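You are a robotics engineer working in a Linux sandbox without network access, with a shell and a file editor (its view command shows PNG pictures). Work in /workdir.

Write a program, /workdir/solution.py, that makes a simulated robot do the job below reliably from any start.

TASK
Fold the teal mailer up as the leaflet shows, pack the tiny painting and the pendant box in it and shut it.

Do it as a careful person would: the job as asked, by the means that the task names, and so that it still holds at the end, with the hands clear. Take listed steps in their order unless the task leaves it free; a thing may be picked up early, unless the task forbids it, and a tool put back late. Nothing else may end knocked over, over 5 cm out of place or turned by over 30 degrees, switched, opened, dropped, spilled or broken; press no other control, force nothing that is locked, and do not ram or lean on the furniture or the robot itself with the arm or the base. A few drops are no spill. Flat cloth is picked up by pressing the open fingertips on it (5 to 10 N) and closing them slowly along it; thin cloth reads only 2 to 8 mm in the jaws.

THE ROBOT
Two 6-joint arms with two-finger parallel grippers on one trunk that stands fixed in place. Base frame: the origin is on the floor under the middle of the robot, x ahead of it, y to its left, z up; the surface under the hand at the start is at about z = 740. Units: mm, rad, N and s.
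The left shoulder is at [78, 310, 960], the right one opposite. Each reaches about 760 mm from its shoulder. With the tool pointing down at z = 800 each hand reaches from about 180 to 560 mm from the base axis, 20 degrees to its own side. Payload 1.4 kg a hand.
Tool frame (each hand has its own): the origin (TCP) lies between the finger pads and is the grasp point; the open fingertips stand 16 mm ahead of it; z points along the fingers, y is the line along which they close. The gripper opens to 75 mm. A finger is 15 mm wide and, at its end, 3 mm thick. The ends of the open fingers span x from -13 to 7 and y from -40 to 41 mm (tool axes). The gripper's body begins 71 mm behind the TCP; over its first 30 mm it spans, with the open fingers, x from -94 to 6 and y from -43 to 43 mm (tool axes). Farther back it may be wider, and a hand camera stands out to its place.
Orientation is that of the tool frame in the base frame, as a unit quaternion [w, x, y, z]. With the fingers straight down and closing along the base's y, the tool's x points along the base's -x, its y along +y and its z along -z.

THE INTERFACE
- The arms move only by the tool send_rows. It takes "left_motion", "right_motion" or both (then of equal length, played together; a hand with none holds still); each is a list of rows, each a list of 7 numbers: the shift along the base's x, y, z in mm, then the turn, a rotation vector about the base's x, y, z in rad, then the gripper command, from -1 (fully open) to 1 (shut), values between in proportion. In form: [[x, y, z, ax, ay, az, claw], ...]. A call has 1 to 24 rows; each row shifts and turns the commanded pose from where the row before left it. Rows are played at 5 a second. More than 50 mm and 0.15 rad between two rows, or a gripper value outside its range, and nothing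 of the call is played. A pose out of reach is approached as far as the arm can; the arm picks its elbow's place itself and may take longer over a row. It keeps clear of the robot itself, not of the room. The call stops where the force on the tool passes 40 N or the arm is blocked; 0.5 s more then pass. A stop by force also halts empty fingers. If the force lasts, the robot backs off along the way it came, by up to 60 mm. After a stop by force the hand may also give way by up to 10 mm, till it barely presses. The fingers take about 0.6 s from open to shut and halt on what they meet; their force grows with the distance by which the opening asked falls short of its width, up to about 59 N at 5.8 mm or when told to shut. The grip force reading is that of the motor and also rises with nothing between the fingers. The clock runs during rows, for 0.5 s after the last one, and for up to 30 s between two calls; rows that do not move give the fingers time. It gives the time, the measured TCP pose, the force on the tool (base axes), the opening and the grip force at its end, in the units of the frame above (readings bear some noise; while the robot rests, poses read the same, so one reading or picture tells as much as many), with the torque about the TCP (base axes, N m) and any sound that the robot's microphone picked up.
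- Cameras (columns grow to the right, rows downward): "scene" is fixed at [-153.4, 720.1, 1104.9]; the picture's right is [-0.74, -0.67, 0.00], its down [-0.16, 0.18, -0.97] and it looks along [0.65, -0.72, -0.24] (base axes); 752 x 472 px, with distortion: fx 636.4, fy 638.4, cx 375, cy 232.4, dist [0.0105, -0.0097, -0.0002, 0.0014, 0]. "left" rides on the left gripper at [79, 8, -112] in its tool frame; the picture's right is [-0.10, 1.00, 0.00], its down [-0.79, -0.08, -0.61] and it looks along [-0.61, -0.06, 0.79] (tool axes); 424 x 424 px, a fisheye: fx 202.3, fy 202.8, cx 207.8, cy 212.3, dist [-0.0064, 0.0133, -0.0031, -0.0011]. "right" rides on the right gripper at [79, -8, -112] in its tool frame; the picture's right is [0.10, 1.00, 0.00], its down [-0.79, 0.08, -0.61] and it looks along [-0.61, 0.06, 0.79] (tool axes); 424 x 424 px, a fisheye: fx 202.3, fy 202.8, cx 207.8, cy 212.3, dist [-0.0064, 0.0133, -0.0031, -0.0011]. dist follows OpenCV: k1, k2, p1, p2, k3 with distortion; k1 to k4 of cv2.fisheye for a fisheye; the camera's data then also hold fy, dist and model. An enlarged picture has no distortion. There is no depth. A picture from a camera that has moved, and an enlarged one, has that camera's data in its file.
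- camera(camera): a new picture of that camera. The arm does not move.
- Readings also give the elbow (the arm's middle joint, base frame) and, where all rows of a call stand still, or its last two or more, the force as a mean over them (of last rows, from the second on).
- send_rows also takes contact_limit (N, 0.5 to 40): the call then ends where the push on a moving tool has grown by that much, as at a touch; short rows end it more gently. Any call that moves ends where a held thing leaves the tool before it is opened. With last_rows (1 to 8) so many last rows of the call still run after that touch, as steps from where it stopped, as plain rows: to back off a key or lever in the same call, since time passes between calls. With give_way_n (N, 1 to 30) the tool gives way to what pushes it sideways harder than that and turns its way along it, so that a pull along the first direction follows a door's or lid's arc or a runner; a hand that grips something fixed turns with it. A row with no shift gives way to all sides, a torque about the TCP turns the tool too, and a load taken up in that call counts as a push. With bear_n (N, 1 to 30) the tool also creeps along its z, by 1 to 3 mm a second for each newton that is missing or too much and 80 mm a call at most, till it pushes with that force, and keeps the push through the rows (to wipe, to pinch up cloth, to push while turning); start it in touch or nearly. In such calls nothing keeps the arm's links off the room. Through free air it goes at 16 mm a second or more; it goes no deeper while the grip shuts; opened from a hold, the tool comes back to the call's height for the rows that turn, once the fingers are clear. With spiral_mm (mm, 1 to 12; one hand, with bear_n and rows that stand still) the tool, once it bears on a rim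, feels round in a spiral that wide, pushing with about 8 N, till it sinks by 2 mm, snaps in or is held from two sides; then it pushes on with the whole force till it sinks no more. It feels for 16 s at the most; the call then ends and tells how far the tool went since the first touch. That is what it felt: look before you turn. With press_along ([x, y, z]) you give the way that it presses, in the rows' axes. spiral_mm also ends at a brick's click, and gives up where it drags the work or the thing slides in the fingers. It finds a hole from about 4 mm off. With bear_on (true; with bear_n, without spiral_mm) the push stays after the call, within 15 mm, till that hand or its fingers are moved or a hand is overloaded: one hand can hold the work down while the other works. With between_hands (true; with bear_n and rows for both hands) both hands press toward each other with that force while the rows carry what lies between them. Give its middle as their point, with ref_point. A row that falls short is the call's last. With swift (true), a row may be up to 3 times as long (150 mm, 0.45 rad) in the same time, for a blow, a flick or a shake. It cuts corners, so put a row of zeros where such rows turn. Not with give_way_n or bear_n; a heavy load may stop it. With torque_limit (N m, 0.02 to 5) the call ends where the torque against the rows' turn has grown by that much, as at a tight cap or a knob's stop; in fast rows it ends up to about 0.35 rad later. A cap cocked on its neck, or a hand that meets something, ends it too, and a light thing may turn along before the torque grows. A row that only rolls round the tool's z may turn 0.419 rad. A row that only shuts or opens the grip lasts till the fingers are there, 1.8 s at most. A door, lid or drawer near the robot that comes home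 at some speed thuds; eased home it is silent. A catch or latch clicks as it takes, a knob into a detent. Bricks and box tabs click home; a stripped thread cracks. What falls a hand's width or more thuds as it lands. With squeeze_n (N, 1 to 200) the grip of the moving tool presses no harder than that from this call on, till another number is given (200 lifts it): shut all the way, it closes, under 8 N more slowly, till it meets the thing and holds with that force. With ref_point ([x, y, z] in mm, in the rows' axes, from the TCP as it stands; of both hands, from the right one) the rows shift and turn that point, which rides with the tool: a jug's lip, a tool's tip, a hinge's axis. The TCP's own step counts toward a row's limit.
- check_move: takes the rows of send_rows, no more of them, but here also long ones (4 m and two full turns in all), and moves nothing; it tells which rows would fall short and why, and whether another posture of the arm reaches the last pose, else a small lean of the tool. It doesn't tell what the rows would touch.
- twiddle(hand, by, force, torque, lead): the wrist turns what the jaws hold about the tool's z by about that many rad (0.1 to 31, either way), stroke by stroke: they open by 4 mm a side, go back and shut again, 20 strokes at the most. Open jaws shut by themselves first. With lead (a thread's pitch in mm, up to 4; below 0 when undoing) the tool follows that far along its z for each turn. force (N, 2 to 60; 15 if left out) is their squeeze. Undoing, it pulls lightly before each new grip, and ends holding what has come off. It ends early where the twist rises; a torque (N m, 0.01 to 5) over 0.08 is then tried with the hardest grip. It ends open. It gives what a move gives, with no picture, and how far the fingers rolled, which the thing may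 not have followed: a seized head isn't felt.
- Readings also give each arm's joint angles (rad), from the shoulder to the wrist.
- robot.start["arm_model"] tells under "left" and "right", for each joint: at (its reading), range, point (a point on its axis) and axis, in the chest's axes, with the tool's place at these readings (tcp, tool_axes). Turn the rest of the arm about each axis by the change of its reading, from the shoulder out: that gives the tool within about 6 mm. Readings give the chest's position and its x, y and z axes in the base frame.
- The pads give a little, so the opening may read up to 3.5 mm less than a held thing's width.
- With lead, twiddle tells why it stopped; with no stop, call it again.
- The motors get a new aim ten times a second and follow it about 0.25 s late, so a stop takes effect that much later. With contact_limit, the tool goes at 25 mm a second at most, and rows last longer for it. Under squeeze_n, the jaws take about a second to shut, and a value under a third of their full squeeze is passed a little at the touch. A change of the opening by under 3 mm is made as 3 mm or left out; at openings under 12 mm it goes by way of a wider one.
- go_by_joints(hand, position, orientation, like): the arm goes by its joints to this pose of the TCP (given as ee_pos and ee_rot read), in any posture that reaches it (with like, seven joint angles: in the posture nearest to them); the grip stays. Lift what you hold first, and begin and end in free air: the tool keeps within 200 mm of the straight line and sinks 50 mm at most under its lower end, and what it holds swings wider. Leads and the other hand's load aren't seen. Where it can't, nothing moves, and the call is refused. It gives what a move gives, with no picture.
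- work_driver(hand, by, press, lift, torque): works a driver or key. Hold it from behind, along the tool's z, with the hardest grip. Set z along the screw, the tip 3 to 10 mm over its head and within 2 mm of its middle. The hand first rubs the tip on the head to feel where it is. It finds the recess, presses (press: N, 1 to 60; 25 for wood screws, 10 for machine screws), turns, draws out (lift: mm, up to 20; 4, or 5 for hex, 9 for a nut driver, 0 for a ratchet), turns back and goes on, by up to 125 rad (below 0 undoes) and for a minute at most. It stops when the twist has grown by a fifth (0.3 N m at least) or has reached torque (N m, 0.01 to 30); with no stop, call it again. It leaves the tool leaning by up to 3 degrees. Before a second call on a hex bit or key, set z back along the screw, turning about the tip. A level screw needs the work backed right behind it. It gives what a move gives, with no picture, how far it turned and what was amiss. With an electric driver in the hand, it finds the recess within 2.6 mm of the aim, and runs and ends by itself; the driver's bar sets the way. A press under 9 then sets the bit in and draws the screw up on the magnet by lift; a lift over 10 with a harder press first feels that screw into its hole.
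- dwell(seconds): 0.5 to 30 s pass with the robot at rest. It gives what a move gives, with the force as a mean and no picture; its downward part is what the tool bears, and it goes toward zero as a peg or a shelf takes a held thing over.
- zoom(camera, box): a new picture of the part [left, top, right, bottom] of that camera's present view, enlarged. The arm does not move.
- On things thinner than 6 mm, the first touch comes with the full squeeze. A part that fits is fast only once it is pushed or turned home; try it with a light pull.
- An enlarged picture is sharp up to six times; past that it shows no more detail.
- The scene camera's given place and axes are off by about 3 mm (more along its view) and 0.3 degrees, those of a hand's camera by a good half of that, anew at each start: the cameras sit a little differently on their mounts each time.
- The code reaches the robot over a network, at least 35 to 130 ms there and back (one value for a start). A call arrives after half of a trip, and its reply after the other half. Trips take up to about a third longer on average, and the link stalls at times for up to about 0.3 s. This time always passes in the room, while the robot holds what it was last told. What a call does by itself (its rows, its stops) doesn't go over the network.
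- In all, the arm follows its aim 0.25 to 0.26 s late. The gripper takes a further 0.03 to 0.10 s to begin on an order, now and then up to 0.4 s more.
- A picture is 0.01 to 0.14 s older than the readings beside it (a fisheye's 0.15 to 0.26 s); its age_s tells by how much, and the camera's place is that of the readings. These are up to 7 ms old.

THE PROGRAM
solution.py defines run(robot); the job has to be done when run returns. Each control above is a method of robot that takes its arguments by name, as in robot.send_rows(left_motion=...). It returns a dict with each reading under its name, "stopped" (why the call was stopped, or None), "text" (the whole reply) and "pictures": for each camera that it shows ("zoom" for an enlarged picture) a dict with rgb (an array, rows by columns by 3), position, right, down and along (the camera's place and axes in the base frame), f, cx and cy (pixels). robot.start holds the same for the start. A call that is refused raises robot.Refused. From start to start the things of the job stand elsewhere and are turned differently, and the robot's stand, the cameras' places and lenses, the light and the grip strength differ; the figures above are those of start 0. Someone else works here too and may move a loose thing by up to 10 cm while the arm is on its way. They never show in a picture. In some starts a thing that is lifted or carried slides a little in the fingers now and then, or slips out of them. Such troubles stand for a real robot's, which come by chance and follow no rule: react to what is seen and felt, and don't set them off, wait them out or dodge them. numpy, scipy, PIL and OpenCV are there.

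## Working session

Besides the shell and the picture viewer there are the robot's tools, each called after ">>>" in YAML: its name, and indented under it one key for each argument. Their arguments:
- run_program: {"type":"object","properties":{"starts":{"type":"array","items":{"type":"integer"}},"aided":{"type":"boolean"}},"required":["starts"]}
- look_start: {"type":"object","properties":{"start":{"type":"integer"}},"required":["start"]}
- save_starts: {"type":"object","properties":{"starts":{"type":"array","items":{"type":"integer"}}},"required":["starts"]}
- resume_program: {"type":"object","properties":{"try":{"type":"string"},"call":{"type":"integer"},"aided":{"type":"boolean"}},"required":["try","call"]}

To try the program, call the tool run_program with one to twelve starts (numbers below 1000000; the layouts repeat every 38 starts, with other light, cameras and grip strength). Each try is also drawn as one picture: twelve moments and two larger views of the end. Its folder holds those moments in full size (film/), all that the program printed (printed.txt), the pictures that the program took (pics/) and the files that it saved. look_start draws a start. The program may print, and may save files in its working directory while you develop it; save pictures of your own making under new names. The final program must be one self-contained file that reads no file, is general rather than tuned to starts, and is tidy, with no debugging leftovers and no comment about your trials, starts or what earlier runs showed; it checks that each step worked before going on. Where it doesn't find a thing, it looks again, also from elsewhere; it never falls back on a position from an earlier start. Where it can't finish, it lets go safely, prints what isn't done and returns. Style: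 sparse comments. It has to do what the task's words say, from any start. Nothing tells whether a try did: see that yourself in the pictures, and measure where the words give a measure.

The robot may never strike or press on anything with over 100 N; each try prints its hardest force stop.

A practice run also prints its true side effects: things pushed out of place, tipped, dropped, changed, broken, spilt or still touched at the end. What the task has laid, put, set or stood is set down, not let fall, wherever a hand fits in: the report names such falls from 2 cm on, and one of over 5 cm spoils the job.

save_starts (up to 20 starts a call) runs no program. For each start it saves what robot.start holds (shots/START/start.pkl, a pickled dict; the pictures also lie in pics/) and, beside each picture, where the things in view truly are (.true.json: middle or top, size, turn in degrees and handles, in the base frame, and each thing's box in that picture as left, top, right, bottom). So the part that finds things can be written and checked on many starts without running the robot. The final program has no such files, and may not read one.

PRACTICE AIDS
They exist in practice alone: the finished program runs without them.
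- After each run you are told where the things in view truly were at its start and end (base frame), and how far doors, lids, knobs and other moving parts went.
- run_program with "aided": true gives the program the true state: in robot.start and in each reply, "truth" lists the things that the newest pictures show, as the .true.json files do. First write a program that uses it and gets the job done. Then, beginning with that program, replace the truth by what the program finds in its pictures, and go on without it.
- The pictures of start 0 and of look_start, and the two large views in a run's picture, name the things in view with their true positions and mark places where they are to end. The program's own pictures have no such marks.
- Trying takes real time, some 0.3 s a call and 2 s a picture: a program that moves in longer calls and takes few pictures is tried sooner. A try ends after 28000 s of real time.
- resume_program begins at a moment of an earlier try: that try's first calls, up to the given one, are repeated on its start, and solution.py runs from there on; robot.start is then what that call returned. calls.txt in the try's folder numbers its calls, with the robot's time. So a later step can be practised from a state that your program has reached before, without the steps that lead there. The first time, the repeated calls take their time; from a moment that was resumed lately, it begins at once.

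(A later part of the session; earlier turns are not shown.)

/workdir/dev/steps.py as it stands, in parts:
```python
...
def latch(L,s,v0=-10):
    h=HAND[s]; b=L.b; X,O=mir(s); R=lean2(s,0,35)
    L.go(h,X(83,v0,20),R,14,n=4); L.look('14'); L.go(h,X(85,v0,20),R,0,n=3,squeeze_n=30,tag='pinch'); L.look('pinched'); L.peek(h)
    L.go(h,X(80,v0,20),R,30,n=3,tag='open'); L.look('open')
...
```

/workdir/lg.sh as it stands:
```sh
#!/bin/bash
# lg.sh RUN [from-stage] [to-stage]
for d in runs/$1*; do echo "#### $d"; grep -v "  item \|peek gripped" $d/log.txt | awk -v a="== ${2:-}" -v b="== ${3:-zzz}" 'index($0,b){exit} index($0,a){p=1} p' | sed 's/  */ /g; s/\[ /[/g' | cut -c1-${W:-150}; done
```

>>> run_program:
  starts: [67,68,69,70,71,72,73,74,75,95,100,102]
  aided: true

```text
start 67: the program ran to its end; ended at 968 s after 682 calls; force stops 0; side effects: none; picture: runs/082_start67/film.png
truly, at the start (base frame, mm): teal mailer middle [464.0, -112.0, 741.0], turned -43.0 degrees; tiny painting middle [485.0, 227.0, 748.0], turned 114.0 degrees; teal mailer inside top [467.0, -109.0, 743.0], turned -43.0 degrees; pendant box middle [326.0, -437.0, 749.0], turned -50.0 degrees; teal mailer front wall middle [408.0, -173.0, 741.0], turned to 0.0 degrees (shut 90.0, open 0.0); teal mailer left front ear middle [329.0, -99.0, 741.0], turned to -0.0 degrees (shut 90.0, open 0.0); teal mailer right front ear middle [488.0, -246.0, 741.0], turned to -0.0 degrees (shut 90.0, open 0.0); teal mailer left outer wall middle [378.0, -32.0, 741.0], turned to -0.0 degrees (shut 90.0, open 0.0); teal mailer left wall top middle [354.0, -10.0, 741.0], turned to 0.0 degrees (shut 90.0, open 0.0); teal mailer right outer wall middle [551.0, -192.0, 741.0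], turned to -0.0 degrees (shut 90.0, open 0.0); teal mailer left inner wall middle [330.0, 12.0, 741.0], turned to 0.0 degrees (shut 90.0, open 0.0); teal mailer right wall top middle [575.0, -215.0, 741.0], turned to 0.0 degrees (shut 90.0, open 0.0); teal mailer right inner wall middle [599.0, -237.0, 741.0], turned to 0.0 degrees (shut 90.0, open 0.0); teal mailer back wall middle [521.0, -51.0, 741.0], turned to -0.0 degrees (shut 90.0, open 0.0); teal mailer left back ear middle [440.0, 22.0, 741.0], turned to 0.0 degrees (shut 90.0, open 0.0); teal mailer right back ear middle [600.0, -126.0, 741.0], turned to 0.0 degrees (shut 90.0, open 0.0)
truly, at the end (base frame, mm): teal mailer middle [466.0, -49.0, 741.0], turned -91.0 degrees; teal mailer right wall top middle [465.0, -135.0, 800.0], turned to 90.4 degrees (shut 90.0, open 0.0); teal mailer right outer wall middle [464.0, -138.0, 771.0], turned to 89.6 degrees (shut 90.0, open 0.0); teal mailer right lid wing middle [466.0, -127.0, 777.0], turned to 87.8 degrees (shut 90.0, open 0.0); teal mailer right inner wall middle [465.0, -131.0, 771.0], turned to 90.0 degrees (shut 90.0, open 0.0); teal mailer lid middle [467.0, -49.0, 798.0], turned to 91.5 degrees (shut 90.0, open 0.0); teal mailer front wall middle [412.0, -48.0, 771.0], turned to 89.4 degrees (shut 90.0, open 0.0); teal mailer tuck flap middle [415.0, -48.0, 770.0], turned to 88.1 degrees (shut 90.0, open 0.0); teal mailer left wall top middle [468.0, 36.0, 801.0], turned to 88.6 degrees (shut 90.0, open 0.0); teal mailer left outer wall middle [468.0, 39.0, 771.0], turned to 89.5 degrees (shut 90.0, open 0.0); teal mailer left inner wall middle [468.0, 32.0, 772.0], turned to 90.7 degrees (shut 90.0, open 0.0); teal mailer back wall middle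 [520.0, -51.0, 771.0], turned to 91.0 degrees (shut 90.0, open 0.0)
truly, parts that move: teal mailer front wall turns from 90 (shut) to 0 (open) degrees: 0 at the start, 0 to 136.9 on the way, 89.4 at the end; teal mailer left front ear turns from 90 (shut) to 0 (open) degrees: -0 at the start, -4.4 to 141.8 on the way, 89.5 at the end; teal mailer right front ear turns from 90 (shut) to 0 (open) degrees: -0 at the start, -4.4 to 140.5 on the way, 89.5 at the end; teal mailer left outer wall turns from 90 (shut) to 0 (open) degrees: -0 at the start, -0 to 90.4 on the way, 89.5 at the end; teal mailer left wall top turns from 90 (shut) to 0 (open) degrees: 0 at the start, 0 to 99.2 on the way, 88.6 at the end; teal mailer right outer wall turns from 90 (shut) to 0 (open) degrees: -0 at the start, -0 to 90.4 on the way, 89.6 at the end; teal mailer left inner wall turns from 90 (shut) to 0 (open) degrees: 0 at the start, 0 to 111.7 on the way, 90.7 at the end; teal mailer right wall top turns from 90 (shut) to 0 (open) degrees: 0 at the start, 0 to 99 on the way, 90.4 at the end
Trouble with shutting the lid: the left hand cannot reach.

start 68: the program ran to its end; ended at 923 s after 637 calls; force stops 0; side effects: none; picture: runs/082_start68/film.png
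truly, at the start (base frame, mm): teal mailer middle [329.0, -67.0, 741.0], turned -97.0 degrees; tiny painting middle [477.0, 116.0, 748.0], turned -10.0 degrees; teal mailer inside top [333.0, -67.0, 743.0], turned -97.0 degrees; pendant box middle [334.0, -352.0, 749.0], turned 144.0 degrees; teal mailer right inner wall middle [308.0, -249.0, 741.0], turned to 0.0 degrees (shut 90.0, open 0.0); teal mailer right wall top middle [311.0, -217.0, 741.0], turned to 0.0 degrees (shut 90.0, open 0.0); teal mailer right outer wall middle [315.0, -184.0, 741.0], turned to -0.0 degrees (shut 90.0, open 0.0); teal mailer right front ear middle [235.0, -165.0, 741.0], turned to -0.0 degrees (shut 90.0, open 0.0); teal mailer right back ear middle [398.0, -184.0, 741.0], turned to 0.0 degrees (shut 90.0, open 0.0); teal mailer right lid wing middle [482.0, -184.0, 741.0], turned to 0.0 degrees (shut 90.0, open 0.0); teal mailer front wall middle [246.0, -57.0, 741.0], turned to 0.0 degrees (shut 90.0, open 0.0); teal mailer back wall middle [412.0, -77.0, 741.0], turned to -0.0 degrees (shut 90.0, open 0.0); teal mailer lid middle [493.0, -86.0, 741.0], turned to -0.0 degrees (shut 90.0, open 0.0); teal mailer left inner wall middle [350.0, 115.0, 741.0], turned to 0.0 degrees (shut 90.0, open 0.0); teal mailer left wall top middle [346.0, 83.0, 741.0], turned to 0.0 degrees (shut 90.0, open 0.0); teal mailer left front ear middle [260.0, 50.0, 741.0], turned to -0.0 degrees (shut 90.0, open 0.0)
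truly, at the end (base frame, mm): teal mailer middle [430.0, 12.0, 741.0], turned -92.0 degrees; teal mailer left wall top middle [433.0, 97.0, 801.0], turned to 89.0 degrees (shut 90.0, open 0.0); teal mailer right wall top middle [426.0, -73.0, 801.0], turned to 88.2 degrees (shut 90.0, open 0.0); teal mailer left outer wall middle [433.0, 100.0, 771.0], turned to 89.5 degrees (shut 90.0, open 0.0); teal mailer left lid wing middle [434.0, 89.0, 777.0], turned to 88.9 degrees (shut 90.0, open 0.0); teal mailer left inner wall middle [433.0, 93.0, 772.0], turned to 90.3 degrees (shut 90.0, open 0.0); teal mailer right outer wall middle [426.0, -77.0, 771.0], turned to 89.5 degrees (shut 90.0, open 0.0); teal mailer right inner wall middle [426.0, -69.0, 772.0], turned to 91.1 degrees (shut 90.0, open 0.0); teal mailer lid middle [430.0, 12.0, 798.0], turned to 91.5 degrees (shut 90.0, open 0.0); teal mailer front wall middle [375.0, 14.0, 771.0], turned to 89.4 degrees (shut 90.0, open 0.0); teal mailer tuck flap middle [378.0, 14.0, 770.0], turned to 88.1 degrees (shut 90.0, open 0.0); teal mailer back wall middle [483.0, 10.0, 771.0], turned to 91.1 degrees (shut 90.0, open 0.0)
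truly, parts that move: teal mailer right inner wall turns from 90 (shut) to 0 (open) degrees: 0 at the start, 0 to 110.8 on the way, 91.1 at the end; teal mailer right wall top turns from 90 (shut) to 0 (open) degrees: 0 at the start, 0 to 99.4 on the way, 88.2 at the end; teal mailer right outer wall turns from 90 (shut) to 0 (open) degrees: -0 at the start, -0.1 to 90.4 on the way, 89.5 at the end; teal mailer right front ear turns from 90 (shut) to 0 (open) degrees: -0 at the start, -5.6 to 141.8 on the way, 89.5 at the end; teal mailer right back ear turns from 90 (shut) to 0 (open) degrees: 0 at the start, -5.9 to 139 on the way, 89.5 at the end; teal mailer right lid wing turns from 90 (shut) to 0 (open) degrees: 0 at the start, -0.1 to 101.3 on the way, 88.9 at the end; teal mailer front wall turns from 90 (shut) to 0 (open) degrees: 0 at the start, 0 to 137.5 on the way, 89.4 at the end; teal mailer back wall turns from 90 (shut) to 0 (open) degrees: -0 at the start, -0 to 137.7 on the way, 91.1 at the end

start 69: the program ran to its end; ended at 953 s after 652 calls; force stops 0; side effects: none; picture: runs/082_start69/film.png
truly, at the start (base frame, mm): teal mailer middle [479.0, -97.0, 741.0], turned 20.0 degrees; tiny painting middle [520.0, 233.0, 748.0], turned -143.0 degrees; teal mailer inside top [477.0, -93.0, 743.0], turned 20.0 degrees; pendant box middle [556.0, -308.0, 749.0], turned 3.0 degrees; teal mailer left front ear middle [405.0, -211.0, 741.0], turned to -0.0 degrees (shut 90.0, open 0.0); teal mailer tuck flap middle [395.0, 132.0, 741.0], turned to -0.0 degrees (shut 90.0, open 0.0); teal mailer left inner wall middle [307.0, -159.0, 741.0], turned to -0.0 degrees (shut 90.0, open 0.0)
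truly, at the end (base frame, mm): teal mailer middle [427.0, -6.0, 741.0], turned -93.0 degrees; teal mailer right wall top middle [423.0, -92.0, 800.0], turned to 90.8 degrees (shut 90.0, open 0.0); teal mailer left wall top middle [430.0, 79.0, 800.0], turned to 91.0 degrees (shut 90.0, open 0.0); teal mailer right outer wall middle [423.0, -95.0, 771.0], turned to 89.5 degrees (shut 90.0, open 0.0); teal mailer left outer wall middle [430.0, 82.0, 771.0], turned to 89.5 degrees (shut 90.0, open 0.0); teal mailer right inner wall middle [423.0, -88.0, 771.0], turned to 88.8 degrees (shut 90.0, open 0.0); teal mailer left inner wall middle [430.0, 75.0, 771.0], turned to 88.3 degrees (shut 90.0, open 0.0); teal mailer left lid wing middle [431.0, 71.0, 777.0], turned to 88.9 degrees (shut 90.0, open 0.0); teal mailer lid middle [427.0, -6.0, 798.0], turned to 91.5 degrees (shut 90.0, open 0.0); teal mailer front wall middle [372.0, -4.0, 771.0], turned to 89.4 degrees (shut 90.0, open 0.0); teal mailer tuck flap middle [375.0, -4.0, 770.0], turned to 88.1 degrees (shut 90.0, open 0.0); teal mailer back wall middle [480.0, -9.0, 771.0], turned to 91.1 degrees (shut 90.0, open 0.0)
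truly, parts that move: teal mailer left front ear turns from 90 (shut) to 0 (open) degrees: -0 at the start, -5.7 to 139.2 on the way, 89.5 at the end; teal mailer tuck flap turns from 90 (shut) to 0 (open) degrees: -0 at the start, -1.3 to 129.5 on the way, 88.1 at the end; teal mailer left inner wall turns from 90 (shut) to 0 (open) degrees: -0 at the start, -0 to 107.9 on the way, 88.3 at the end; teal mailer left wall top turns from 90 (shut) to 0 (open) degrees: -0 at the start, -0 to 99 on the way, 91 at the end; teal mailer left outer wall turns from 90 (shut) to 0 (open) degrees: -0 at the start, -0.1 to 90.4 on the way, 89.5 at the end; teal mailer front wall turns from 90 (shut) to 0 (open) degrees: 0 at the start, 0 to 137.6 on the way, 89.4 at the end; teal mailer left back ear turns from 90 (shut) to 0 (open) degrees: 0 at the start, -6.8 to 136.5 on the way, 89.5 at the end; teal mailer lid turns from 90 (shut) to 0 (open) degrees: -0 at the start, -21.1 to 91.5 on the way, 91.5 at the end

start 70: the program ran to its end; ended at 918 s after 648 calls; force stops 0; side effects: none; picture: runs/082_start70/film.png
truly, at the start (base frame, mm): teal mailer middle [384.0, 7.0, 741.0], turned 67.0 degrees; tiny painting middle [325.0, 269.0, 748.0], turned 104.0 degrees; teal mailer inside top [380.0, 9.0, 743.0], turned 67.0 degrees; pendant box middle [545.0, -235.0, 749.0], turned 37.0 degrees; teal mailer right back ear middle [351.0, 139.0, 741.0], turned to 0.0 degrees (shut 90.0, open 0.0); teal mailer right lid wing middle [270.0, 163.0, 741.0], turned to 0.0 degrees (shut 90.0, open 0.0); teal mailer back wall middle [307.0, 40.0, 741.0], turned to -0.0 degrees (shut 90.0, open 0.0); teal mailer lid middle [232.0, 72.0, 741.0],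 turned to -0.0 degrees (shut 90.0, open 0.0); teal mailer right outer wall middle [430.0, 116.0, 741.0], turned to -0.0 degrees (shut 90.0, open 0.0); teal mailer right wall top middle [443.0, 146.0, 741.0], turned to 0.0 degrees (shut 90.0, open 0.0); teal mailer tuck flap middle [160.0, 102.0, 741.0], turned to -0.0 degrees (shut 90.0, open 0.0); teal mailer right inner wall middle [456.0, 176.0, 741.0], turned to 0.0 degrees (shut 90.0, open 0.0); teal mailer left lid wing middle [193.0, -19.0, 741.0], turned to 0.0 degrees (shut 90.0, open 0.0); teal mailer left back ear middle [266.0, -61.0, 741.0], turned to 0.0 degrees (shut 90.0, open 0.0); teal mailer right front ear middle [502.0, 75.0, 741.0], turned to -0.0 degrees (shut 90.0, open 0.0); teal mailer front wall middle [461.0, -25.0, 741.0], turned to 0.0 degrees (shut 90.0, open 0.0)
truly, at the end (base frame, mm): teal mailer middle [436.0, -1.0, 741.0], turned -92.0 degrees; teal mailer left wall top middle [439.0, 84.0, 800.0], turned to 91.5 degrees (shut 90.0, open 0.0); teal mailer right wall top middle [432.0, -86.0, 800.0], turned to 90.8 degrees (shut 90.0, open 0.0); teal mailer left outer wall middle [439.0, 87.0, 771.0], turned to 89.5 degrees (shut 90.0, open 0.0); teal mailer right outer wall middle [432.0, -90.0, 771.0], turned to 89.6 degrees (shut 90.0, open 0.0); teal mailer left inner wall middle [439.0, 80.0, 771.0], turned to 87.8 degrees (shut 90.0, open 0.0); teal mailer left lid wing middle [440.0, 76.0, 777.0], turned to 88.9 degrees (shut 90.0, open 0.0); teal mailer right inner wall middle [432.0, -83.0, 771.0], turned to 89.6 degrees (shut 90.0, open 0.0); teal mailer lid middle [436.0, -1.0, 798.0], turned to 91.5 degrees (shut 90.0, open 0.0); teal mailer front wall middle [381.0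, 1.0, 771.0], turned to 89.4 degrees (shut 90.0, open 0.0); teal mailer tuck flap middle [384.0, 1.0, 770.0], turned to 88.1 degrees (shut 90.0, open 0.0); teal mailer back wall middle [489.0, -3.0, 771.0], turned to 91.1 degrees (shut 90.0, open 0.0)
truly, parts that move: teal mailer right back ear turns from 90 (shut) to 0 (open) degrees: 0 at the start, -8.9 to 141.8 on the way, 89.5 at the end; teal mailer right lid wing turns from 90 (shut) to 0 (open) degrees: 0 at the start, -0.1 to 103.1 on the way, 87.8 at the end; teal mailer back wall turns from 90 (shut) to 0 (open) degrees: -0 at the start, -0 to 139.1 on the way, 91.1 at the end; teal mailer lid turns from 90 (shut) to 0 (open) degrees: -0 at the start, -20.5 to 91.5 on the way, 91.5 at the end; teal mailer right outer wall turns from 90 (shut) to 0 (open) degrees: -0 at the start, -0 to 90.4 on the way, 89.6 at the end; teal mailer right wall top turns from 90 (shut) to 0 (open) degrees: 0 at the start, 0 to 98.5 on the way, 90.8 at the end; teal mailer tuck flap turns from 90 (shut) to 0 (open) degrees: -0 at the start, -2.2 to 126.9 on the way, 88.1 at the end; teal mailer right inner wall turns from 90 (shut) to 0 (open) degrees: 0 at the start, 0 to 111.8 on the way, 89.6 at the end

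start 71: the program ran to its end; ended at 924 s after 654 calls; force stops 0; side effects: none; picture: runs/082_start71/film.png
truly, at the start (base frame, mm): teal mailer middle [449.0, 62.0, 741.0], turned -178.0 degrees; tiny painting middle [384.0, 452.0, 748.0], turned -5.0 degrees; teal mailer inside top [449.0, 58.0, 743.0], turned -178.0 degrees; pendant box middle [510.0, -282.0, 749.0], turned 80.0 degrees; teal mailer tuck flap middle [456.0, -181.0, 741.0], turned to -0.0 degrees (shut 90.0, open 0.0); teal mailer right lid wing middle [355.0, -106.0, 741.0], turned to 0.0 degrees (shut 90.0, open 0.0); teal mailer lid middle [454.0, -103.0, 741.0], turned to -0.0 degrees (shut 90.0, open 0.0); teal mailer right front ear middle [338.0, 141.0, 741.0], turned to -0.0 degrees (shut 90.0, open 0.0)
truly, at the end (base frame, mm): teal mailer middle [425.0, -3.0, 741.0], turned -91.0 degrees; teal mailer right wall top middle [423.0, -88.0, 800.0], turned to 90.5 degrees (shut 90.0, open 0.0); teal mailer left wall top middle [427.0, 82.0, 800.0], turned to 91.2 degrees (shut 90.0, open 0.0); teal mailer right outer wall middle [423.0, -91.0, 771.0], turned to 89.5 degrees (shut 90.0, open 0.0); teal mailer right inner wall middle [423.0, -84.0, 771.0], turned to 88.8 degrees (shut 90.0, open 0.0); teal mailer left front ear middle [397.0, 83.0, 770.0], turned to 89.5 degrees (shut 90.0, open 0.0); teal mailer left outer wall middle [427.0, 86.0, 771.0], turned to 89.5 degrees (shut 90.0, open 0.0); teal mailer left inner wall middle [427.0, 78.0, 771.0], turned to 88.1 degrees (shut 90.0, open 0.0); teal mailer left lid wing middle [428.0, 74.0, 777.0], turned to 88.9 degrees (shut 90.0, open 0.0); teal mailer lid middle [425.0, -3.0, 798.0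], turned to 91.5 degrees (shut 90.0, open 0.0); teal mailer front wall middle [371.0, -2.0, 771.0], turned to 89.3 degrees (shut 90.0, open 0.0); teal mailer tuck flap middle [374.0, -2.0, 770.0], turned to 88.1 degrees (shut 90.0, open 0.0); teal mailer back wall middle [478.0, -4.0, 771.0], turned to 91.1 degrees (shut 90.0, open 0.0)
truly, parts that move: teal mailer tuck flap turns from 90 (shut) to 0 (open) degrees: -0 at the start, -2.7 to 123.5 on the way, 88.1 at the end; teal mailer right lid wing turns from 90 (shut) to 0 (open) degrees: 0 at the start, 0 to 103.5 on the way, 88.9 at the end; teal mailer lid turns from 90 (shut) to 0 (open) degrees: -0 at the start, -16.3 to 91.5 on the way, 91.5 at the end; teal mailer right front ear turns from 90 (shut) to 0 (open) degrees: -0 at the start, -4.3 to 138.8 on the way, 89.5 at the end; teal mailer front wall turns from 90 (shut) to 0 (open) degrees: 0 at the start, 0 to 136.8 on the way, 89.3 at the end; teal mailer left front ear turns from 90 (shut) to 0 (open) degrees: -0 at the start, -4.3 to 139.7 on the way, 89.5 at the end; teal mailer right outer wall turns from 90 (shut) to 0 (open) degrees: -0 at the start, -0 to 90.4 on the way, 89.5 at the end; teal mailer right wall top turns from 90 (shut) to 0 (open) degrees: -0 at the start, -0 to 98.7 on the way, 90.5 at the end

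start 72: the program ran to its end; ended at 966 s after 674 calls; force stops 0; side effects: none; picture: runs/082_start72/film.png
truly, at the start (base frame, mm): teal mailer middle [401.0, 75.0, 741.0], turned -55.0 degrees; tiny painting middle [531.0, 351.0, 748.0], turned 144.0 degrees; teal mailer inside top [404.0, 77.0, 743.0], turned -55.0 degrees; pendant box middle [407.0, -345.0, 749.0], turned -87.0 degrees; teal mailer left inner wall middle [296.0, 225.0, 741.0], turned to 0.0 degrees (shut 90.0, open 0.0); teal mailer left wall top middle [315.0, 199.0, 741.0], turned to 0.0 degrees (shut 90.0, open 0.0); teal mailer left back ear middle [406.0, 211.0, 741.0], turned to 0.0 degrees (shut 90.0, open 0.0); teal mailer left outer wall middle [333.0, 172.0, 741.0], turned to -0.0 degrees (shut 90.0, open 0.0); teal mailer left lid wing middle [481.0, 251.0, 741.0], turned to 0.0 degrees (shut 90.0, open 0.0); teal mailer left front ear middle [271.0, 117.0, 741.0], turned to -0.0 degrees (shut 90.0, open 0.0)
truly, at the end (base frame, mm): teal mailer left wall top middle [425.0, 90.0, 801.0], turned to 87.4 degrees (shut 90.0, open 0.0); teal mailer right wall top middle [418.0, -81.0, 801.0], turned to 89.0 degrees (shut 90.0, open 0.0); teal mailer left outer wall middle [425.0, 93.0, 771.0], turned to 89.5 degrees (shut 90.0, open 0.0); teal mailer left inner wall middle [425.0, 86.0, 772.0], turned to 91.9 degrees (shut 90.0, open 0.0); teal mailer left lid wing middle [426.0, 82.0, 777.0], turned to 88.9 degrees (shut 90.0, open 0.0); teal mailer right outer wall middle [418.0, -84.0, 771.0], turned to 89.6 degrees (shut 90.0, open 0.0); teal mailer right inner wall middle [418.0, -77.0, 772.0], turned to 90.9 degrees (shut 90.0, open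 0.0); teal mailer right lid wing middle [419.0, -73.0, 777.0], turned to 88.3 degrees (shut 90.0, open 0.0); teal mailer lid middle [422.0, 4.0, 798.0], turned to 91.5 degrees (shut 90.0, open 0.0); teal mailer front wall middle [367.0, 7.0, 771.0], turned to 89.4 degrees (shut 90.0, open 0.0); teal mailer back wall middle [475.0, 2.0, 771.0], turned to 91.0 degrees (shut 90.0, open 0.0)
truly, parts that move: teal mailer left inner wall turns from 90 (shut) to 0 (open) degrees: 0 at the start, 0 to 108.7 on the way, 91.9 at the end; teal mailer left wall top turns from 90 (shut) to 0 (open) degrees: 0 at the start, 0 to 98.7 on the way, 87.4 at the end; teal mailer left back ear turns from 90 (shut) to 0 (open) degrees: 0 at the start, -5.6 to 137.4 on the way, 89.5 at the end; teal mailer left outer wall turns from 90 (shut) to 0 (open) degrees: -0 at the start, -0 to 90.4 on the way, 89.5 at the end; teal mailer left lid wing turns from 90 (shut) to 0 (open) degrees: 0 at the start, -0.5 to 101.4 on the way, 88.9 at the end; teal mailer left front ear turns from 90 (shut) to 0 (open) degrees: -0 at the start, -6.2 to 142.4 on the way, 89.5 at the end; teal mailer back wall turns from 90 (shut) to 0 (open) degrees: -0 at the start, -0 to 137.5 on the way, 91 at the end; teal mailer lid turns from 90 (shut) to 0 (open) degrees: -0 at the start, -24.1 to 91.5 on the way, 91.5 at the end

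start 73: the program ran to its end; ended at 930 s after 654 calls; force stops 0; side effects: none; picture: runs/082_start73/film.png
truly, at the start (base frame, mm): teal mailer middle [433.0, -98.0, 741.0], turned -98.0 degrees; tiny painting middle [570.0, 281.0, 748.0], turned -144.0 degrees; teal mailer inside top [437.0, -98.0, 743.0], turned -98.0 degrees; pendant box middle [600.0, -347.0, 749.0], turned 155.0 degrees; teal mailer left front ear middle [368.0, 22.0, 741.0], turned to -0.0 degrees (shut 90.0, open 0.0); teal mailer left inner wall middle [460.0, 84.0, 741.0], turned to 0.0 degrees (shut 90.0, open 0.0); teal mailer left wall top middle [455.0, 52.0, 741.0], turned to 0.0 degrees (shut 90.0, open 0.0); teal mailer left outer wall middle [450.0, 19.0, 741.0], turned to -0.0 degrees (shut 90.0, open 0.0); teal mailer front wall middle [351.0, -86.0, 741.0], turned to 0.0 degrees (shut 90.0, open 0.0); teal mailer left back ear middle [530.0, -2.0, 741.0], turned to 0.0 degrees (shut 90.0, open 0.0); teal mailer right inner wall middle [407.0, -279.0, 741.0], turned to 0.0 degrees (shut 90.0, open 0.0); teal mailer back wall middle [516.0, -110.0, 741.0], turned to -0.0 degrees (shut 90.0, open 0.0); teal mailer right front ear middle [336.0, -193.0, 741.0], turned to -0.0 degrees (shut 90.0, open 0.0); teal mailer right wall top middle [412.0, -247.0, 741.0], turned to 0.0 degrees (shut 90.0, open 0.0); teal mailer left lid wing middle [612.0, -24.0, 741.0], turned to 0.0 degrees (shut 90.0, open 0.0); teal mailer right outer wall middle [416.0, -214.0, 741.0], turned to -0.0 degrees (shut 90.0, open 0.0)
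truly, at the end (base frame, mm): teal mailer middle [433.0, 9.0, 741.0], turned -90.0 degrees; teal mailer left wall top middle [433.0, 94.0, 800.0], turned to 92.6 degrees (shut 90.0, open 0.0); teal mailer left outer wall middle [433.0, 98.0, 771.0], turned to 89.5 degrees (shut 90.0, open 0.0); teal mailer right wall top middle [434.0, -76.0, 800.0], turned to 92.7 degrees (shut 90.0, open 0.0); teal mailer left lid wing middle [434.0, 86.0, 777.0], turned to 88.9 degrees (shut 90.0, open 0.0); teal mailer left inner wall middle [433.0, 90.0, 771.0], turned to 86.7 degrees (shut 90.0, open 0.0); teal mailer right outer wall middle [434.0, -80.0, 771.0], turned to 89.5 degrees (shut 90.0, open 0.0); teal mailer right inner wall middle [434.0, -72.0, 771.0], turned to 86.6 degrees (shut 90.0, open 0.0); teal mailer lid middle [434.0, 9.0, 798.0], turned to 91.5 degrees (shut 90.0, open 0.0); teal mailer front wall middle [379.0, 9.0, 771.0], turned to 89.4 degrees (shut 90.0, open 0.0); teal mailer tuck flap middle [382.0, 9.0, 770.0], turned to 88.1 degrees (shut 90.0, open 0.0); teal mailer back wall middle [487.0, 9.0, 771.0], turned to 91.1 degrees (shut 90.0, open 0.0)
truly, parts that move: teal mailer left front ear turns from 90 (shut) to 0 (open) degrees: -0 at the start, -4.8 to 142.6 on the way, 89.5 at the end; teal mailer left inner wall turns from 90 (shut) to 0 (open) degrees: 0 at the start, 0 to 108.4 on the way, 86.7 at the end; teal mailer left wall top turns from 90 (shut) to 0 (open) degrees: 0 at the start, 0 to 98 on the way, 92.6 at the end; teal mailer left outer wall turns from 90 (shut) to 0 (open) degrees: -0 at the start, -0 to 90.4 on the way, 89.5 at the end; teal mailer front wall turns from 90 (shut) to 0 (open) degrees: 0 at the start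, 0 to 137.1 on the way, 89.4 at the end; teal mailer left back ear turns from 90 (shut) to 0 (open) degrees: 0 at the start, -6.7 to 143.6 on the way, 89.5 at the end; teal mailer right inner wall turns from 90 (shut) to 0 (open) degrees: 0 at the start, 0 to 110.8 on the way, 86.6 at the end; teal mailer back wall turns from 90 (shut) to 0 (open) degrees: -0 at the start, -0 to 138.1 on the way, 91.1 at the end

start 74: the program ran to its end; ended at 121 s after 99 calls; force stops 0; side effects: none; picture: runs/082_start74/film.png
truly, at the start (base frame, mm): teal mailer middle [367.0, -26.0, 741.0], turned -112.0 degrees; tiny painting middle [445.0, 297.0, 748.0], turned -33.0 degrees; teal mailer inside top [371.0, -28.0, 743.0], turned -112.0 degrees; pendant box middle [361.0, -290.0, 749.0], turned 80.0 degrees; teal mailer right inner wall middle [298.0, -196.0, 741.0], turned to 0.0 degrees (shut 90.0, open 0.0); teal mailer right wall top middle [310.0, -166.0, 741.0], turned to 0.0 degrees (shut 90.0, open 0.0); teal mailer right outer wall middle [323.0, -136.0, 741.0], turned to -0.0 degrees (shut 90.0, open 0.0); teal mailer right back ear middle [402.0, -158.0, 741.0], turned to 0.0 degrees (shut 90.0, open 0.0); teal mailer right front ear middle [250.0, -96.0, 741.0], turned to -0.0 degrees (shut 90.0, open 0.0); teal mailer left front ear middle [332.0, 105.0, 741.0], turned to -0.0 degrees (shut 90.0, open 0.0); teal mailer right lid wing middle [484.0, -180.0, 741.0], turned to 0.0 degrees (shut 90.0, open 0.0); teal mailer front wall middle [290.0, 5.0, 741.0], turned to 0.0 degrees (shut 90.0, open 0.0); teal mailer back wall middle [445.0, -58.0, 741.0], turned to -0.0 degrees (shut 90.0, open 0.0); teal mailer left outer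 wall middle [412.0, 83.0, 741.0], turned to -0.0 degrees (shut 90.0, open 0.0); teal mailer left wall top middle [424.0, 113.0, 741.0], turned to 0.0 degrees (shut 90.0, open 0.0); teal mailer lid middle [521.0, -89.0, 741.0], turned to -0.0 degrees (shut 90.0, open 0.0)
truly, at the end (base frame, mm): teal mailer middle [367.0, -26.0, 741.0], turned -112.0 degrees; tiny painting middle [519.0, 397.0, 748.0], turned 0.0 degrees; teal mailer inside top [371.0, -28.0, 743.0], turned -112.0 degrees; pendant box middle [361.0, -290.0, 749.0], turned 80.0 degrees; teal mailer right inner wall middle [298.0, -196.0, 741.0], turned to 0.0 degrees (shut 90.0, open 0.0); teal mailer right back ear middle [402.0, -158.0, 741.0], turned to 0.0 degrees (shut 90.0, open 0.0); teal mailer right wall top middle [310.0, -166.0, 741.0], turned to 0.0 degrees (shut 90.0, open 0.0); teal mailer right lid wing middle [484.0, -180.0, 741.0], turned to 0.0 degrees (shut 90.0, open 0.0); teal mailer left inner wall middle [437.0, 143.0, 741.0], turned to 0.0 degrees (shut 90.0, open 0.0); teal mailer right outer wall middle [323.0, -136.0, 741.0], turned to -0.0 degrees (shut 90.0, open 0.0); teal mailer left wall top middle [424.0, 113.0, 741.0], turned to 0.0 degrees (shut 90.0, open 0.0); teal mailer left front ear middle [332.0, 105.0, 741.0], turned to -0.0 degrees (shut 90.0, open 0.0); teal mailer left outer wall middle [412.0, 83.0, 741.0], turned to -0.0 degrees (shut 90.0, open 0.0); teal mailer right front ear middle [250.0, -96.0, 741.0], turned to -0.0 degrees (shut 90.0, open 0.0); teal mailer back wall middle [445.0, -58.0, 741.0], turned to -0.0 degrees (shut 90.0, open 0.0); teal mailer lid middle [521.0, -89.0, 741.0], turned to -0.0 degrees (shut 90.0, open 0.0)
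truly, parts that move: teal mailer right inner wall turns from 90 (shut) to 0 (open) degrees: 0 at the start, 0 to 0 on the way, 0 at the end; teal mailer right wall top turns from 90 (shut) to 0 (open) degrees: 0 at the start, 0 to 0 on the way, 0 at the end; teal mailer right outer wall turns from 90 (shut) to 0 (open) degrees: -0 at the start, -0 to -0 on the way, -0 at the end; teal mailer right back ear turns from 90 (shut) to 0 (open) degrees: 0 at the start, 0 to 0 on the way, 0 at the end; teal mailer right front ear turns from 90 (shut) to 0 (open) degrees: -0 at the start, -0 to -0 on the way, -0 at the end; teal mailer left front ear turns from 90 (shut) to 0 (open) degrees: -0 at the start, -0 to -0 on the way, -0 at the end; teal mailer right lid wing turns from 90 (shut) to 0 (open) degrees: 0 at the start, 0 to 0 on the way, 0 at the end; teal mailer front wall turns from 90 (shut) to 0 (open) degrees: 0 at the start, 0 to 0 on the way, 0 at the end
Trouble with setting the goods aside: the pendant box is out of reach.
Trouble with setting the goods aside: the pendant box is out of reach.

start 75: the program ran to its end; ended at 947 s after 666 calls; force stops 0; side effects: none; picture: runs/082_start75/film.png
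truly, at the start (base frame, mm): teal mailer middle [443.0, -59.0, 741.0], turned 130.0 degrees; tiny painting middle [454.0, 265.0, 748.0], turned 173.0 degrees; teal mailer inside top [440.0, -62.0, 743.0], turned 130.0 degrees; pendant box middle [532.0, -321.0, 749.0], turned -149.0 degrees; teal mailer tuck flap middle [255.0, -215.0, 741.0], turned to -0.0 degrees (shut 90.0, open 0.0); teal mailer left lid wing middle [378.0, -241.0, 741.0], turned to 0.0 degrees (shut 90.0, open 0.0); teal mailer lid middle [316.0, -165.0, 741.0], turned to -0.0 degrees (shut 90.0, open 0.0); teal mailer right inner wall middle [326.0, 82.0, 741.0], turned to 0.0 degrees (shut 90.0, open 0.0); teal mailer left back ear middle [449.0, -196.0, 741.0], turned to 0.0 degrees (shut 90.0, open 0.0)
truly, at the end (base frame, mm): teal mailer middle [429.0, 5.0, 741.0], turned -92.0 degrees; teal mailer left wall top middle [431.0, 90.0, 800.0], turned to 91.4 degrees (shut 90.0, open 0.0); teal mailer right wall top middle [426.0, -80.0, 800.0], turned to 91.5 degrees (shut 90.0, open 0.0); teal mailer left outer wall middle [431.0, 93.0, 771.0], turned to 89.5 degrees (shut 90.0, open 0.0); teal mailer left lid wing middle [432.0, 82.0, 777.0], turned to 88.9 degrees (shut 90.0, open 0.0); teal mailer left inner wall middle [431.0, 86.0, 771.0], turned to 87.9 degrees (shut 90.0, open 0.0); teal mailer right front ear middle [395.0, -79.0, 770.0], turned to 89.5 degrees (shut 90.0, open 0.0); teal mailer right outer wall middle [426.0, -84.0, 771.0], turned to 89.5 degrees (shut 90.0, open 0.0); teal mailer right inner wall middle [426.0, -77.0, 771.0], turned to 87.9 degrees (shut 90.0, open 0.0); teal mailer right lid wing middle [427.0, -73.0, 777.0], turned to 88.9 degrees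 (shut 90.0, open 0.0); teal mailer lid middle [429.0, 5.0, 798.0], turned to 91.5 degrees (shut 90.0, open 0.0); teal mailer front wall middle [374.0, 6.0, 771.0], turned to 89.4 degrees (shut 90.0, open 0.0); teal mailer tuck flap middle [377.0, 6.0, 770.0], turned to 88.1 degrees (shut 90.0, open 0.0); teal mailer back wall middle [482.0, 3.0, 771.0], turned to 91.1 degrees (shut 90.0, open 0.0)
truly, parts that move: teal mailer tuck flap turns from 90 (shut) to 0 (open) degrees: -0 at the start, -3.7 to 124.8 on the way, 88.1 at the end; teal mailer left lid wing turns from 90 (shut) to 0 (open) degrees: 0 at the start, -0.5 to 103.2 on the way, 88.9 at the end; teal mailer lid turns from 90 (shut) to 0 (open) degrees: -0 at the start, -20.2 to 91.5 on the way, 91.5 at the end; teal mailer right inner wall turns from 90 (shut) to 0 (open) degrees: 0 at the start, 0 to 105.2 on the way, 87.9 at the end; teal mailer left back ear turns from 90 (shut) to 0 (open) degrees: 0 at the start, -7.7 to 139.8 on the way, 89.5 at the end; teal mailer back wall turns from 90 (shut) to 0 (open) degrees: -0 at the start, -0 to 138.6 on the way, 91.1 at the end; teal mailer left wall top turns from 90 (shut) to 0 (open) degrees: 0 at the start, 0 to 99.2 on the way, 91.4 at the end; teal mailer left outer wall turns from 90 (shut) to 0 (open) degrees: -0 at the start, -0 to 90.4 on the way, 89.5 at the end

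start 95: the program ran to its end; ended at 1087 s after 736 calls; force stops 0; side effects: none; picture: runs/082_start95/film.png
truly, at the start (base frame, mm): teal mailer middle [461.0, 52.0, 741.0], turned -104.0 degrees; tiny painting middle [654.0, 208.0, 748.0], turned 37.0 degrees; teal mailer inside top [465.0, 51.0, 743.0], turned -104.0 degrees; pendant box middle [522.0, -429.0, 749.0], turned -135.0 degrees; teal mailer right inner wall middle [416.0, -125.0, 741.0], turned to 0.0 degrees (shut 90.0, open 0.0); teal mailer right wall top middle [424.0, -94.0, 741.0], turned to 0.0 degrees (shut 90.0, open 0.0); teal mailer right outer wall middle [432.0, -62.0, 741.0], turned to -0.0 degrees (shut 90.0, open 0.0); teal mailer right front ear middle [355.0, -33.0, 741.0], turned to -0.0 degrees (shut 90.0, open 0.0); teal mailer right back ear middle [514.0, -73.0, 741.0], turned to 0.0 degrees (shut 90.0, open 0.0); teal mailer front wall middle [381.0, 73.0, 741.0], turned to 0.0 degrees (shut 90.0, open 0.0); teal mailer right lid wing middle [598.0, -84.0, 741.0], turned to 0.0 degrees (shut 90.0, open 0.0); teal mailer back wall middle [542.0, 32.0, 741.0], turned to -0.0 degrees (shut 90.0, open 0.0); teal mailer left inner wall middle [507.0, 230.0, 741.0], turned to 0.0 degrees (shut 90.0, open 0.0); teal mailer left front ear middle [409.0, 178.0, 741.0], turned to -0.0 degrees (shut 90.0, open 0.0); teal mailer lid middle [622.0, 11.0, 741.0], turned to -0.0 degrees (shut 90.0, open 0.0); teal mailer left wall top middle [499.0, 198.0, 741.0], turned to 0.0 degrees (shut 90.0, open 0.0)
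truly, at the end (base frame, mm): teal mailer middle [438.0, 0.0, 741.0], turned -89.0 degrees; teal mailer left wall top middle [437.0, 86.0, 801.0], turned to 89.5 degrees (shut 90.0, open 0.0); teal mailer right wall top middle [440.0, -85.0, 801.0], turned to 88.2 degrees (shut 90.0, open 0.0); teal mailer left outer wall middle [437.0, 89.0, 771.0], turned to 89.5 degrees (shut 90.0, open 0.0); teal mailer left lid wing middle [438.0, 78.0, 777.0], turned to 88.9 degrees (shut 90.0, open 0.0); teal mailer left inner wall middle [437.0, 82.0, 772.0], turned to 89.8 degrees (shut 90.0, open 0.0); teal mailer right outer wall middle [440.0, -88.0, 771.0], turned to 89.5 degrees (shut 90.0, open 0.0); teal mailer right inner wall middle [440.0, -81.0, 772.0], turned to 91.1 degrees (shut 90.0, open 0.0); teal mailer right lid wing middle [441.0, -77.0, 777.0], turned to 88.9 degrees (shut 90.0, open 0.0); teal mailer lid middle [439.0, 0.0, 798.0], turned to 91.5 degrees (shut 90.0, open 0.0); teal mailer front wall middle [384.0, -1.0, 771.0], turned to 89.4 degrees (shut 90.0, open 0.0); teal mailer tuck flap middle [387.0, 0.0, 770.0], turned to 88.1 degrees (shut 90.0, open 0.0); teal mailer back wall middle [492.0, 1.0, 771.0], turned to 91.1 degrees (shut 90.0, open 0.0)
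truly, parts that move: teal mailer right inner wall turns from 90 (shut) to 0 (open) degrees: 0 at the start, 0 to 109.2 on the way, 91.1 at the end; teal mailer right wall top turns from 90 (shut) to 0 (open) degrees: 0 at the start, 0 to 99.4 on the way, 88.2 at the end; teal mailer right outer wall turns from 90 (shut) to 0 (open) degrees: -0 at the start, -0.1 to 90.4 on the way, 89.5 at the end; teal mailer right front ear turns from 90 (shut) to 0 (open) degrees: -0 at the start, -7.6 to 138.9 on the way, 89.5 at the end; teal mailer right back ear turns from 90 (shut) to 0 (open) degrees: 0 at the start, -6.8 to 138.6 on the way, 89.5 at the end; teal mailer front wall turns from 90 (shut) to 0 (open) degrees: 0 at the start, 0 to 138.5 on the way, 89.4 at the end; teal mailer right lid wing turns from 90 (shut) to 0 (open) degrees: 0 at the start, -0.5 to 101.3 on the way, 88.9 at the end; teal mailer back wall turns from 90 (shut) to 0 (open) degrees: -0 at the start, -0 to 138.1 on the way, 91.1 at the end
Trouble with setting the goods aside: the left hand cannot reach.

start 100: the program ran to its end; ended at 99 s after 83 calls; force stops 0; side effects: none; picture: runs/082_start100/film.png
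truly, at the start (base frame, mm): teal mailer middle [290.0, -112.0, 741.0], turned -58.0 degrees; tiny painting middle [222.0, 292.0, 748.0], turned -32.0 degrees; teal mailer inside top [294.0, -109.0, 743.0], turned -58.0 degrees; pendant box middle [319.0, -427.0, 749.0], turned 65.0 degrees; teal mailer right wall top middle [370.0, -239.0, 741.0], turned to 0.0 degrees (shut 90.0, open 0.0); teal mailer right front ear middle [278.0, -247.0, 741.0], turned to -0.0 degrees (shut 90.0, open 0.0); teal mailer right inner wall middle [388.0, -267.0, 741.0], turned to 0.0 degrees (shut 90.0, open 0.0); teal mailer right outer wall middle [353.0, -211.0, 741.0], turned to -0.0 degrees (shut 90.0, open 0.0); teal mailer right back ear middle [417.0, -160.0, 741.0], turned to 0.0 degrees (shut 90.0, open 0.0); teal mailer front wall middle [220.0, -156.0, 741.0], turned to 0.0 degrees (shut 90.0, open 0.0); teal mailer back wall middle [361.0, -67.0, 741.0], turned to -0.0 degrees (shut 90.0, open 0.0); teal mailer right lid wing middle [483.0, -107.0, 741.0], turned to 0.0 degrees (shut 90.0, open 0.0); teal mailer left front ear middle [163.0, -63.0, 741.0], turned to -0.0 degrees (shut 90.0, open 0.0); teal mailer lid middle [430.0, -23.0, 741.0], turned to -0.0 degrees (shut 90.0, open 0.0); teal mailer left outer wall middle [227.0, -12.0, 741.0], turned to -0.0 degrees (shut 90.0, open 0.0); teal mailer left back ear middle [302.0, 24.0, 741.0], turned to 0.0 degrees (shut 90.0, open 0.0)
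truly, at the end (base frame, mm): teal mailer middle [290.0, -112.0, 741.0], turned -58.0 degrees; tiny painting middle [222.0, 292.0, 748.0], turned -32.0 degrees; teal mailer inside top [294.0, -109.0, 743.0], turned -58.0 degrees; pendant box middle [319.0, -427.0, 749.0], turned 65.0 degrees; teal mailer right inner wall middle [388.0, -267.0, 741.0], turned to 0.0 degrees (shut 90.0, open 0.0); teal mailer right wall top middle [370.0, -239.0, 741.0], turned to 0.0 degrees (shut 90.0, open 0.0); teal mailer right outer wall middle [353.0, -211.0, 741.0], turned to -0.0 degrees (shut 90.0, open 0.0); teal mailer right front ear middle [278.0, -247.0, 741.0], turned to -0.0 degrees (shut 90.0, open 0.0); teal mailer right back ear middle [417.0, -160.0, 741.0], turned to 0.0 degrees (shut 90.0, open 0.0); teal mailer front wall middle [220.0, -156.0, 741.0], turned to 0.0 degrees (shut 90.0, open 0.0); teal mailer right lid wing middle [483.0, -107.0, 741.0], turned to 0.0 degrees (shut 90.0, open 0.0); teal mailer back wall middle [361.0, -67.0, 741.0], turned to -0.0 degrees (shut 90.0, open 0.0); teal mailer left lid wing middle [378.0, 60.0, 741.0], turned to 0.0 degrees (shut 90.0, open 0.0); teal mailer lid middle [430.0, -23.0, 741.0], turned to -0.0 degrees (shut 90.0, open 0.0); teal mailer left back ear middle [302.0, 24.0, 741.0], turned to 0.0 degrees (shut 90.0, open 0.0); leaflet middle [690.0, -178.0, 873.0], turned -102.0 degrees
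truly, parts that move: teal mailer right wall top turns from 90 (shut) to 0 (open) degrees: 0 at the start, 0 to 0 on the way, 0 at the end; teal mailer right front ear turns from 90 (shut) to 0 (open) degrees: -0 at the start, -0 to -0 on the way, -0 at the end; teal mailer right inner wall turns from 90 (shut) to 0 (open) degrees: 0 at the start, 0 to 0 on the way, 0 at the end; teal mailer right outer wall turns from 90 (shut) to 0 (open) degrees: -0 at the start, -0 to -0 on the way, -0 at the end; teal mailer right back ear turns from 90 (shut) to 0 (open) degrees: 0 at the start, 0 to 0 on the way, 0 at the end; teal mailer front wall turns from 90 (shut) to 0 (open) degrees: 0 at the start, 0 to 0 on the way, 0 at the end; teal mailer back wall turns from 90 (shut) to 0 (open) degrees: -0 at the start, -0 to -0 on the way, -0 at the end; teal mailer right lid wing turns from 90 (shut) to 0 (open) degrees: 0 at the start, 0 to 0 on the way, 0 at the end
Trouble with setting the goods aside: the painting is out of reach.
Trouble with setting the goods aside: the painting is out of reach.

start 102: the program ran to its end; ended at 1222 s after 886 calls; force stops 0; side effects: none; picture: runs/082_start102/film.png
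truly, at the start (base frame, mm): teal mailer middle [323.0, 46.0, 741.0], turned 163.0 degrees; tiny painting middle [373.0, 245.0, 748.0], turned 68.0 degrees; teal mailer inside top [321.0, 42.0, 743.0], turned 163.0 degrees; pendant box middle [440.0, -325.0, 749.0], turned 72.0 degrees; teal mailer lid middle [273.0, -112.0, 741.0], turned to -0.0 degrees (shut 90.0, open 0.0); teal mailer left lid wing middle [367.0, -142.0, 741.0], turned to 0.0 degrees (shut 90.0, open 0.0); teal mailer front wall middle [347.0, 125.0, 741.0], turned to 0.0 degrees (shut 90.0, open 0.0); teal mailer back wall middle [298.0, -34.0, 741.0], turned to -0.0 degrees (shut 90.0, open 0.0); teal mailer tuck flap middle [250.0, -187.0, 741.0], turned to -0.0 degrees (shut 90.0, open 0.0); teal mailer left back ear middle [402.0, -65.0, 741.0], turned to 0.0 degrees (shut 90.0, open 0.0); teal mailer right front ear middle [243.0, 156.0, 741.0], turned to -0.0 degrees (shut 90.0, open 0.0); teal mailer right lid wing middle [179.0, -84.0, 741.0], turned to 0.0 degrees (shut 90.0, open 0.0); teal mailer left front ear middle [451.0, 92.0, 741.0], turned to -0.0 degrees (shut 90.0, open 0.0); teal mailer right back ear middle [194.0, -1.0, 741.0], turned to 0.0 degrees (shut 90.0, open 0.0); teal mailer left outer wall middle [435.0, 10.0, 741.0], turned to -0.0 degrees (shut 90.0, open 0.0); teal mailer right outer wall middle [210.0, 81.0, 741.0], turned to -0.0 degrees (shut 90.0, open 0.0)
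truly, at the end (base frame, mm): teal mailer middle [410.0, 13.0, 741.0], turned -93.0 degrees; tiny painting middle [519.0, 394.0, 748.0], turned -1.0 degrees; teal mailer inside top [414.0, 13.0, 743.0], turned -93.0 degrees; pendant box middle [514.0, -404.0, 749.0], turned -1.0 degrees; teal mailer left wall top middle [416.0, 138.0, 791.0], turned to 34.0 degrees (shut 90.0, open 0.0); teal mailer left inner wall middle [414.0, 111.0, 806.0], turned to 71.8 degrees (shut 90.0, open 0.0); teal mailer left lid wing middle [496.0, 107.0, 850.0], turned to -1.2 degrees (shut 90.0, open 0.0); teal mailer right inner wall middle [401.0, -170.0, 743.0], turned to 0.4 degrees (shut 90.0, open 0.0); teal mailer left outer wall middle [415.0, 120.0, 765.0], turned to 51.7 degrees (shut 90.0, open 0.0); teal mailer right lid wing middle [485.0, -89.0, 850.0], turned to 0.0 degrees (shut 90.0, open 0.0); teal mailer left front ear middle [379.0, 103.0, 773.0], turned to 81.3 degrees (shut 90.0, open 0.0); teal mailer right wall top middle [402.0, -138.0, 742.0], turned to 0.5 degrees (shut 90.0, open 0.0); teal mailer left back ear middle [450.0, 98.0, 774.0], turned to 85.2 degrees (shut 90.0, open 0.0); teal mailer right outer wall middle [404.0, -105.0, 742.0], turned to 0.6 degrees (shut 90.0, open 0.0); teal mailer right front ear middle [371.0, -72.0, 773.0], turned to 85.7 degrees (shut 90.0, open 0.0); teal mailer right back ear middle [442.0, -76.0, 774.0], turned to 83.6 degrees (shut 90.0, open 0.0)
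truly, parts that move: teal mailer lid turns from 90 (shut) to 0 (open) degrees: -0 at the start, -26.7 to 37.4 on the way, -5.1 at the end; teal mailer left lid wing turns from 90 (shut) to 0 (open) degrees: 0 at the start, -3.1 to 0 on the way, -1.2 at the end; teal mailer front wall turns from 90 (shut) to 0 (open) degrees: 0 at the start, 0 to 137.3 on the way, 81.9 at the end; teal mailer back wall turns from 90 (shut) to 0 (open) degrees: -0 at the start, -0 to 136.3 on the way, 78.5 at the end; teal mailer tuck flap turns from 90 (shut) to 0 (open) degrees: -0 at the start, -2.3 to 6.6 on the way, -1 at the end; teal mailer left back ear turns from 90 (shut) to 0 (open) degrees: 0 at the start, -3.4 to 143.2 on the way, 85.2 at the end; teal mailer right front ear turns from 90 (shut) to 0 (open) degrees: -0 at the start, -5.2 to 143.9 on the way, 85.7 at the end; teal mailer right lid wing turns from 90 (shut) to 0 (open) degrees: 0 at the start, 0 to 0 on the way, 0 at the end
Trouble with the first side wall: it did not come out right.
Trouble with the first side wall: it did not come out right.
Trouble with the first side wall: it did not come out right.
Trouble with the first side wall: it did not come out right.
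```

```bash
cd /workdir
W=170 ./lg.sh 082_start102 330 560 | cut -c1-170; grep -h -A1 -E "TROUBLE|TEXT" runs/082_start67/log.txt runs/082_start95/log.txt | grep -v heard | cut -c1-170 | grep -E "TROUBLE|TEXT"
```

```text
#### runs/082_start102
328 TEXT stopped in row 1 (right hand): the held thing left the tool; the commanded pose is now the measured one
TROUBLE the left hand cannot reach shut_lid:2053 tuck_in:2007 lead_on:2005 track:996
TROUBLE the left hand cannot reach clear_table:1288 park:1268 pick_up:1234 move:356
```

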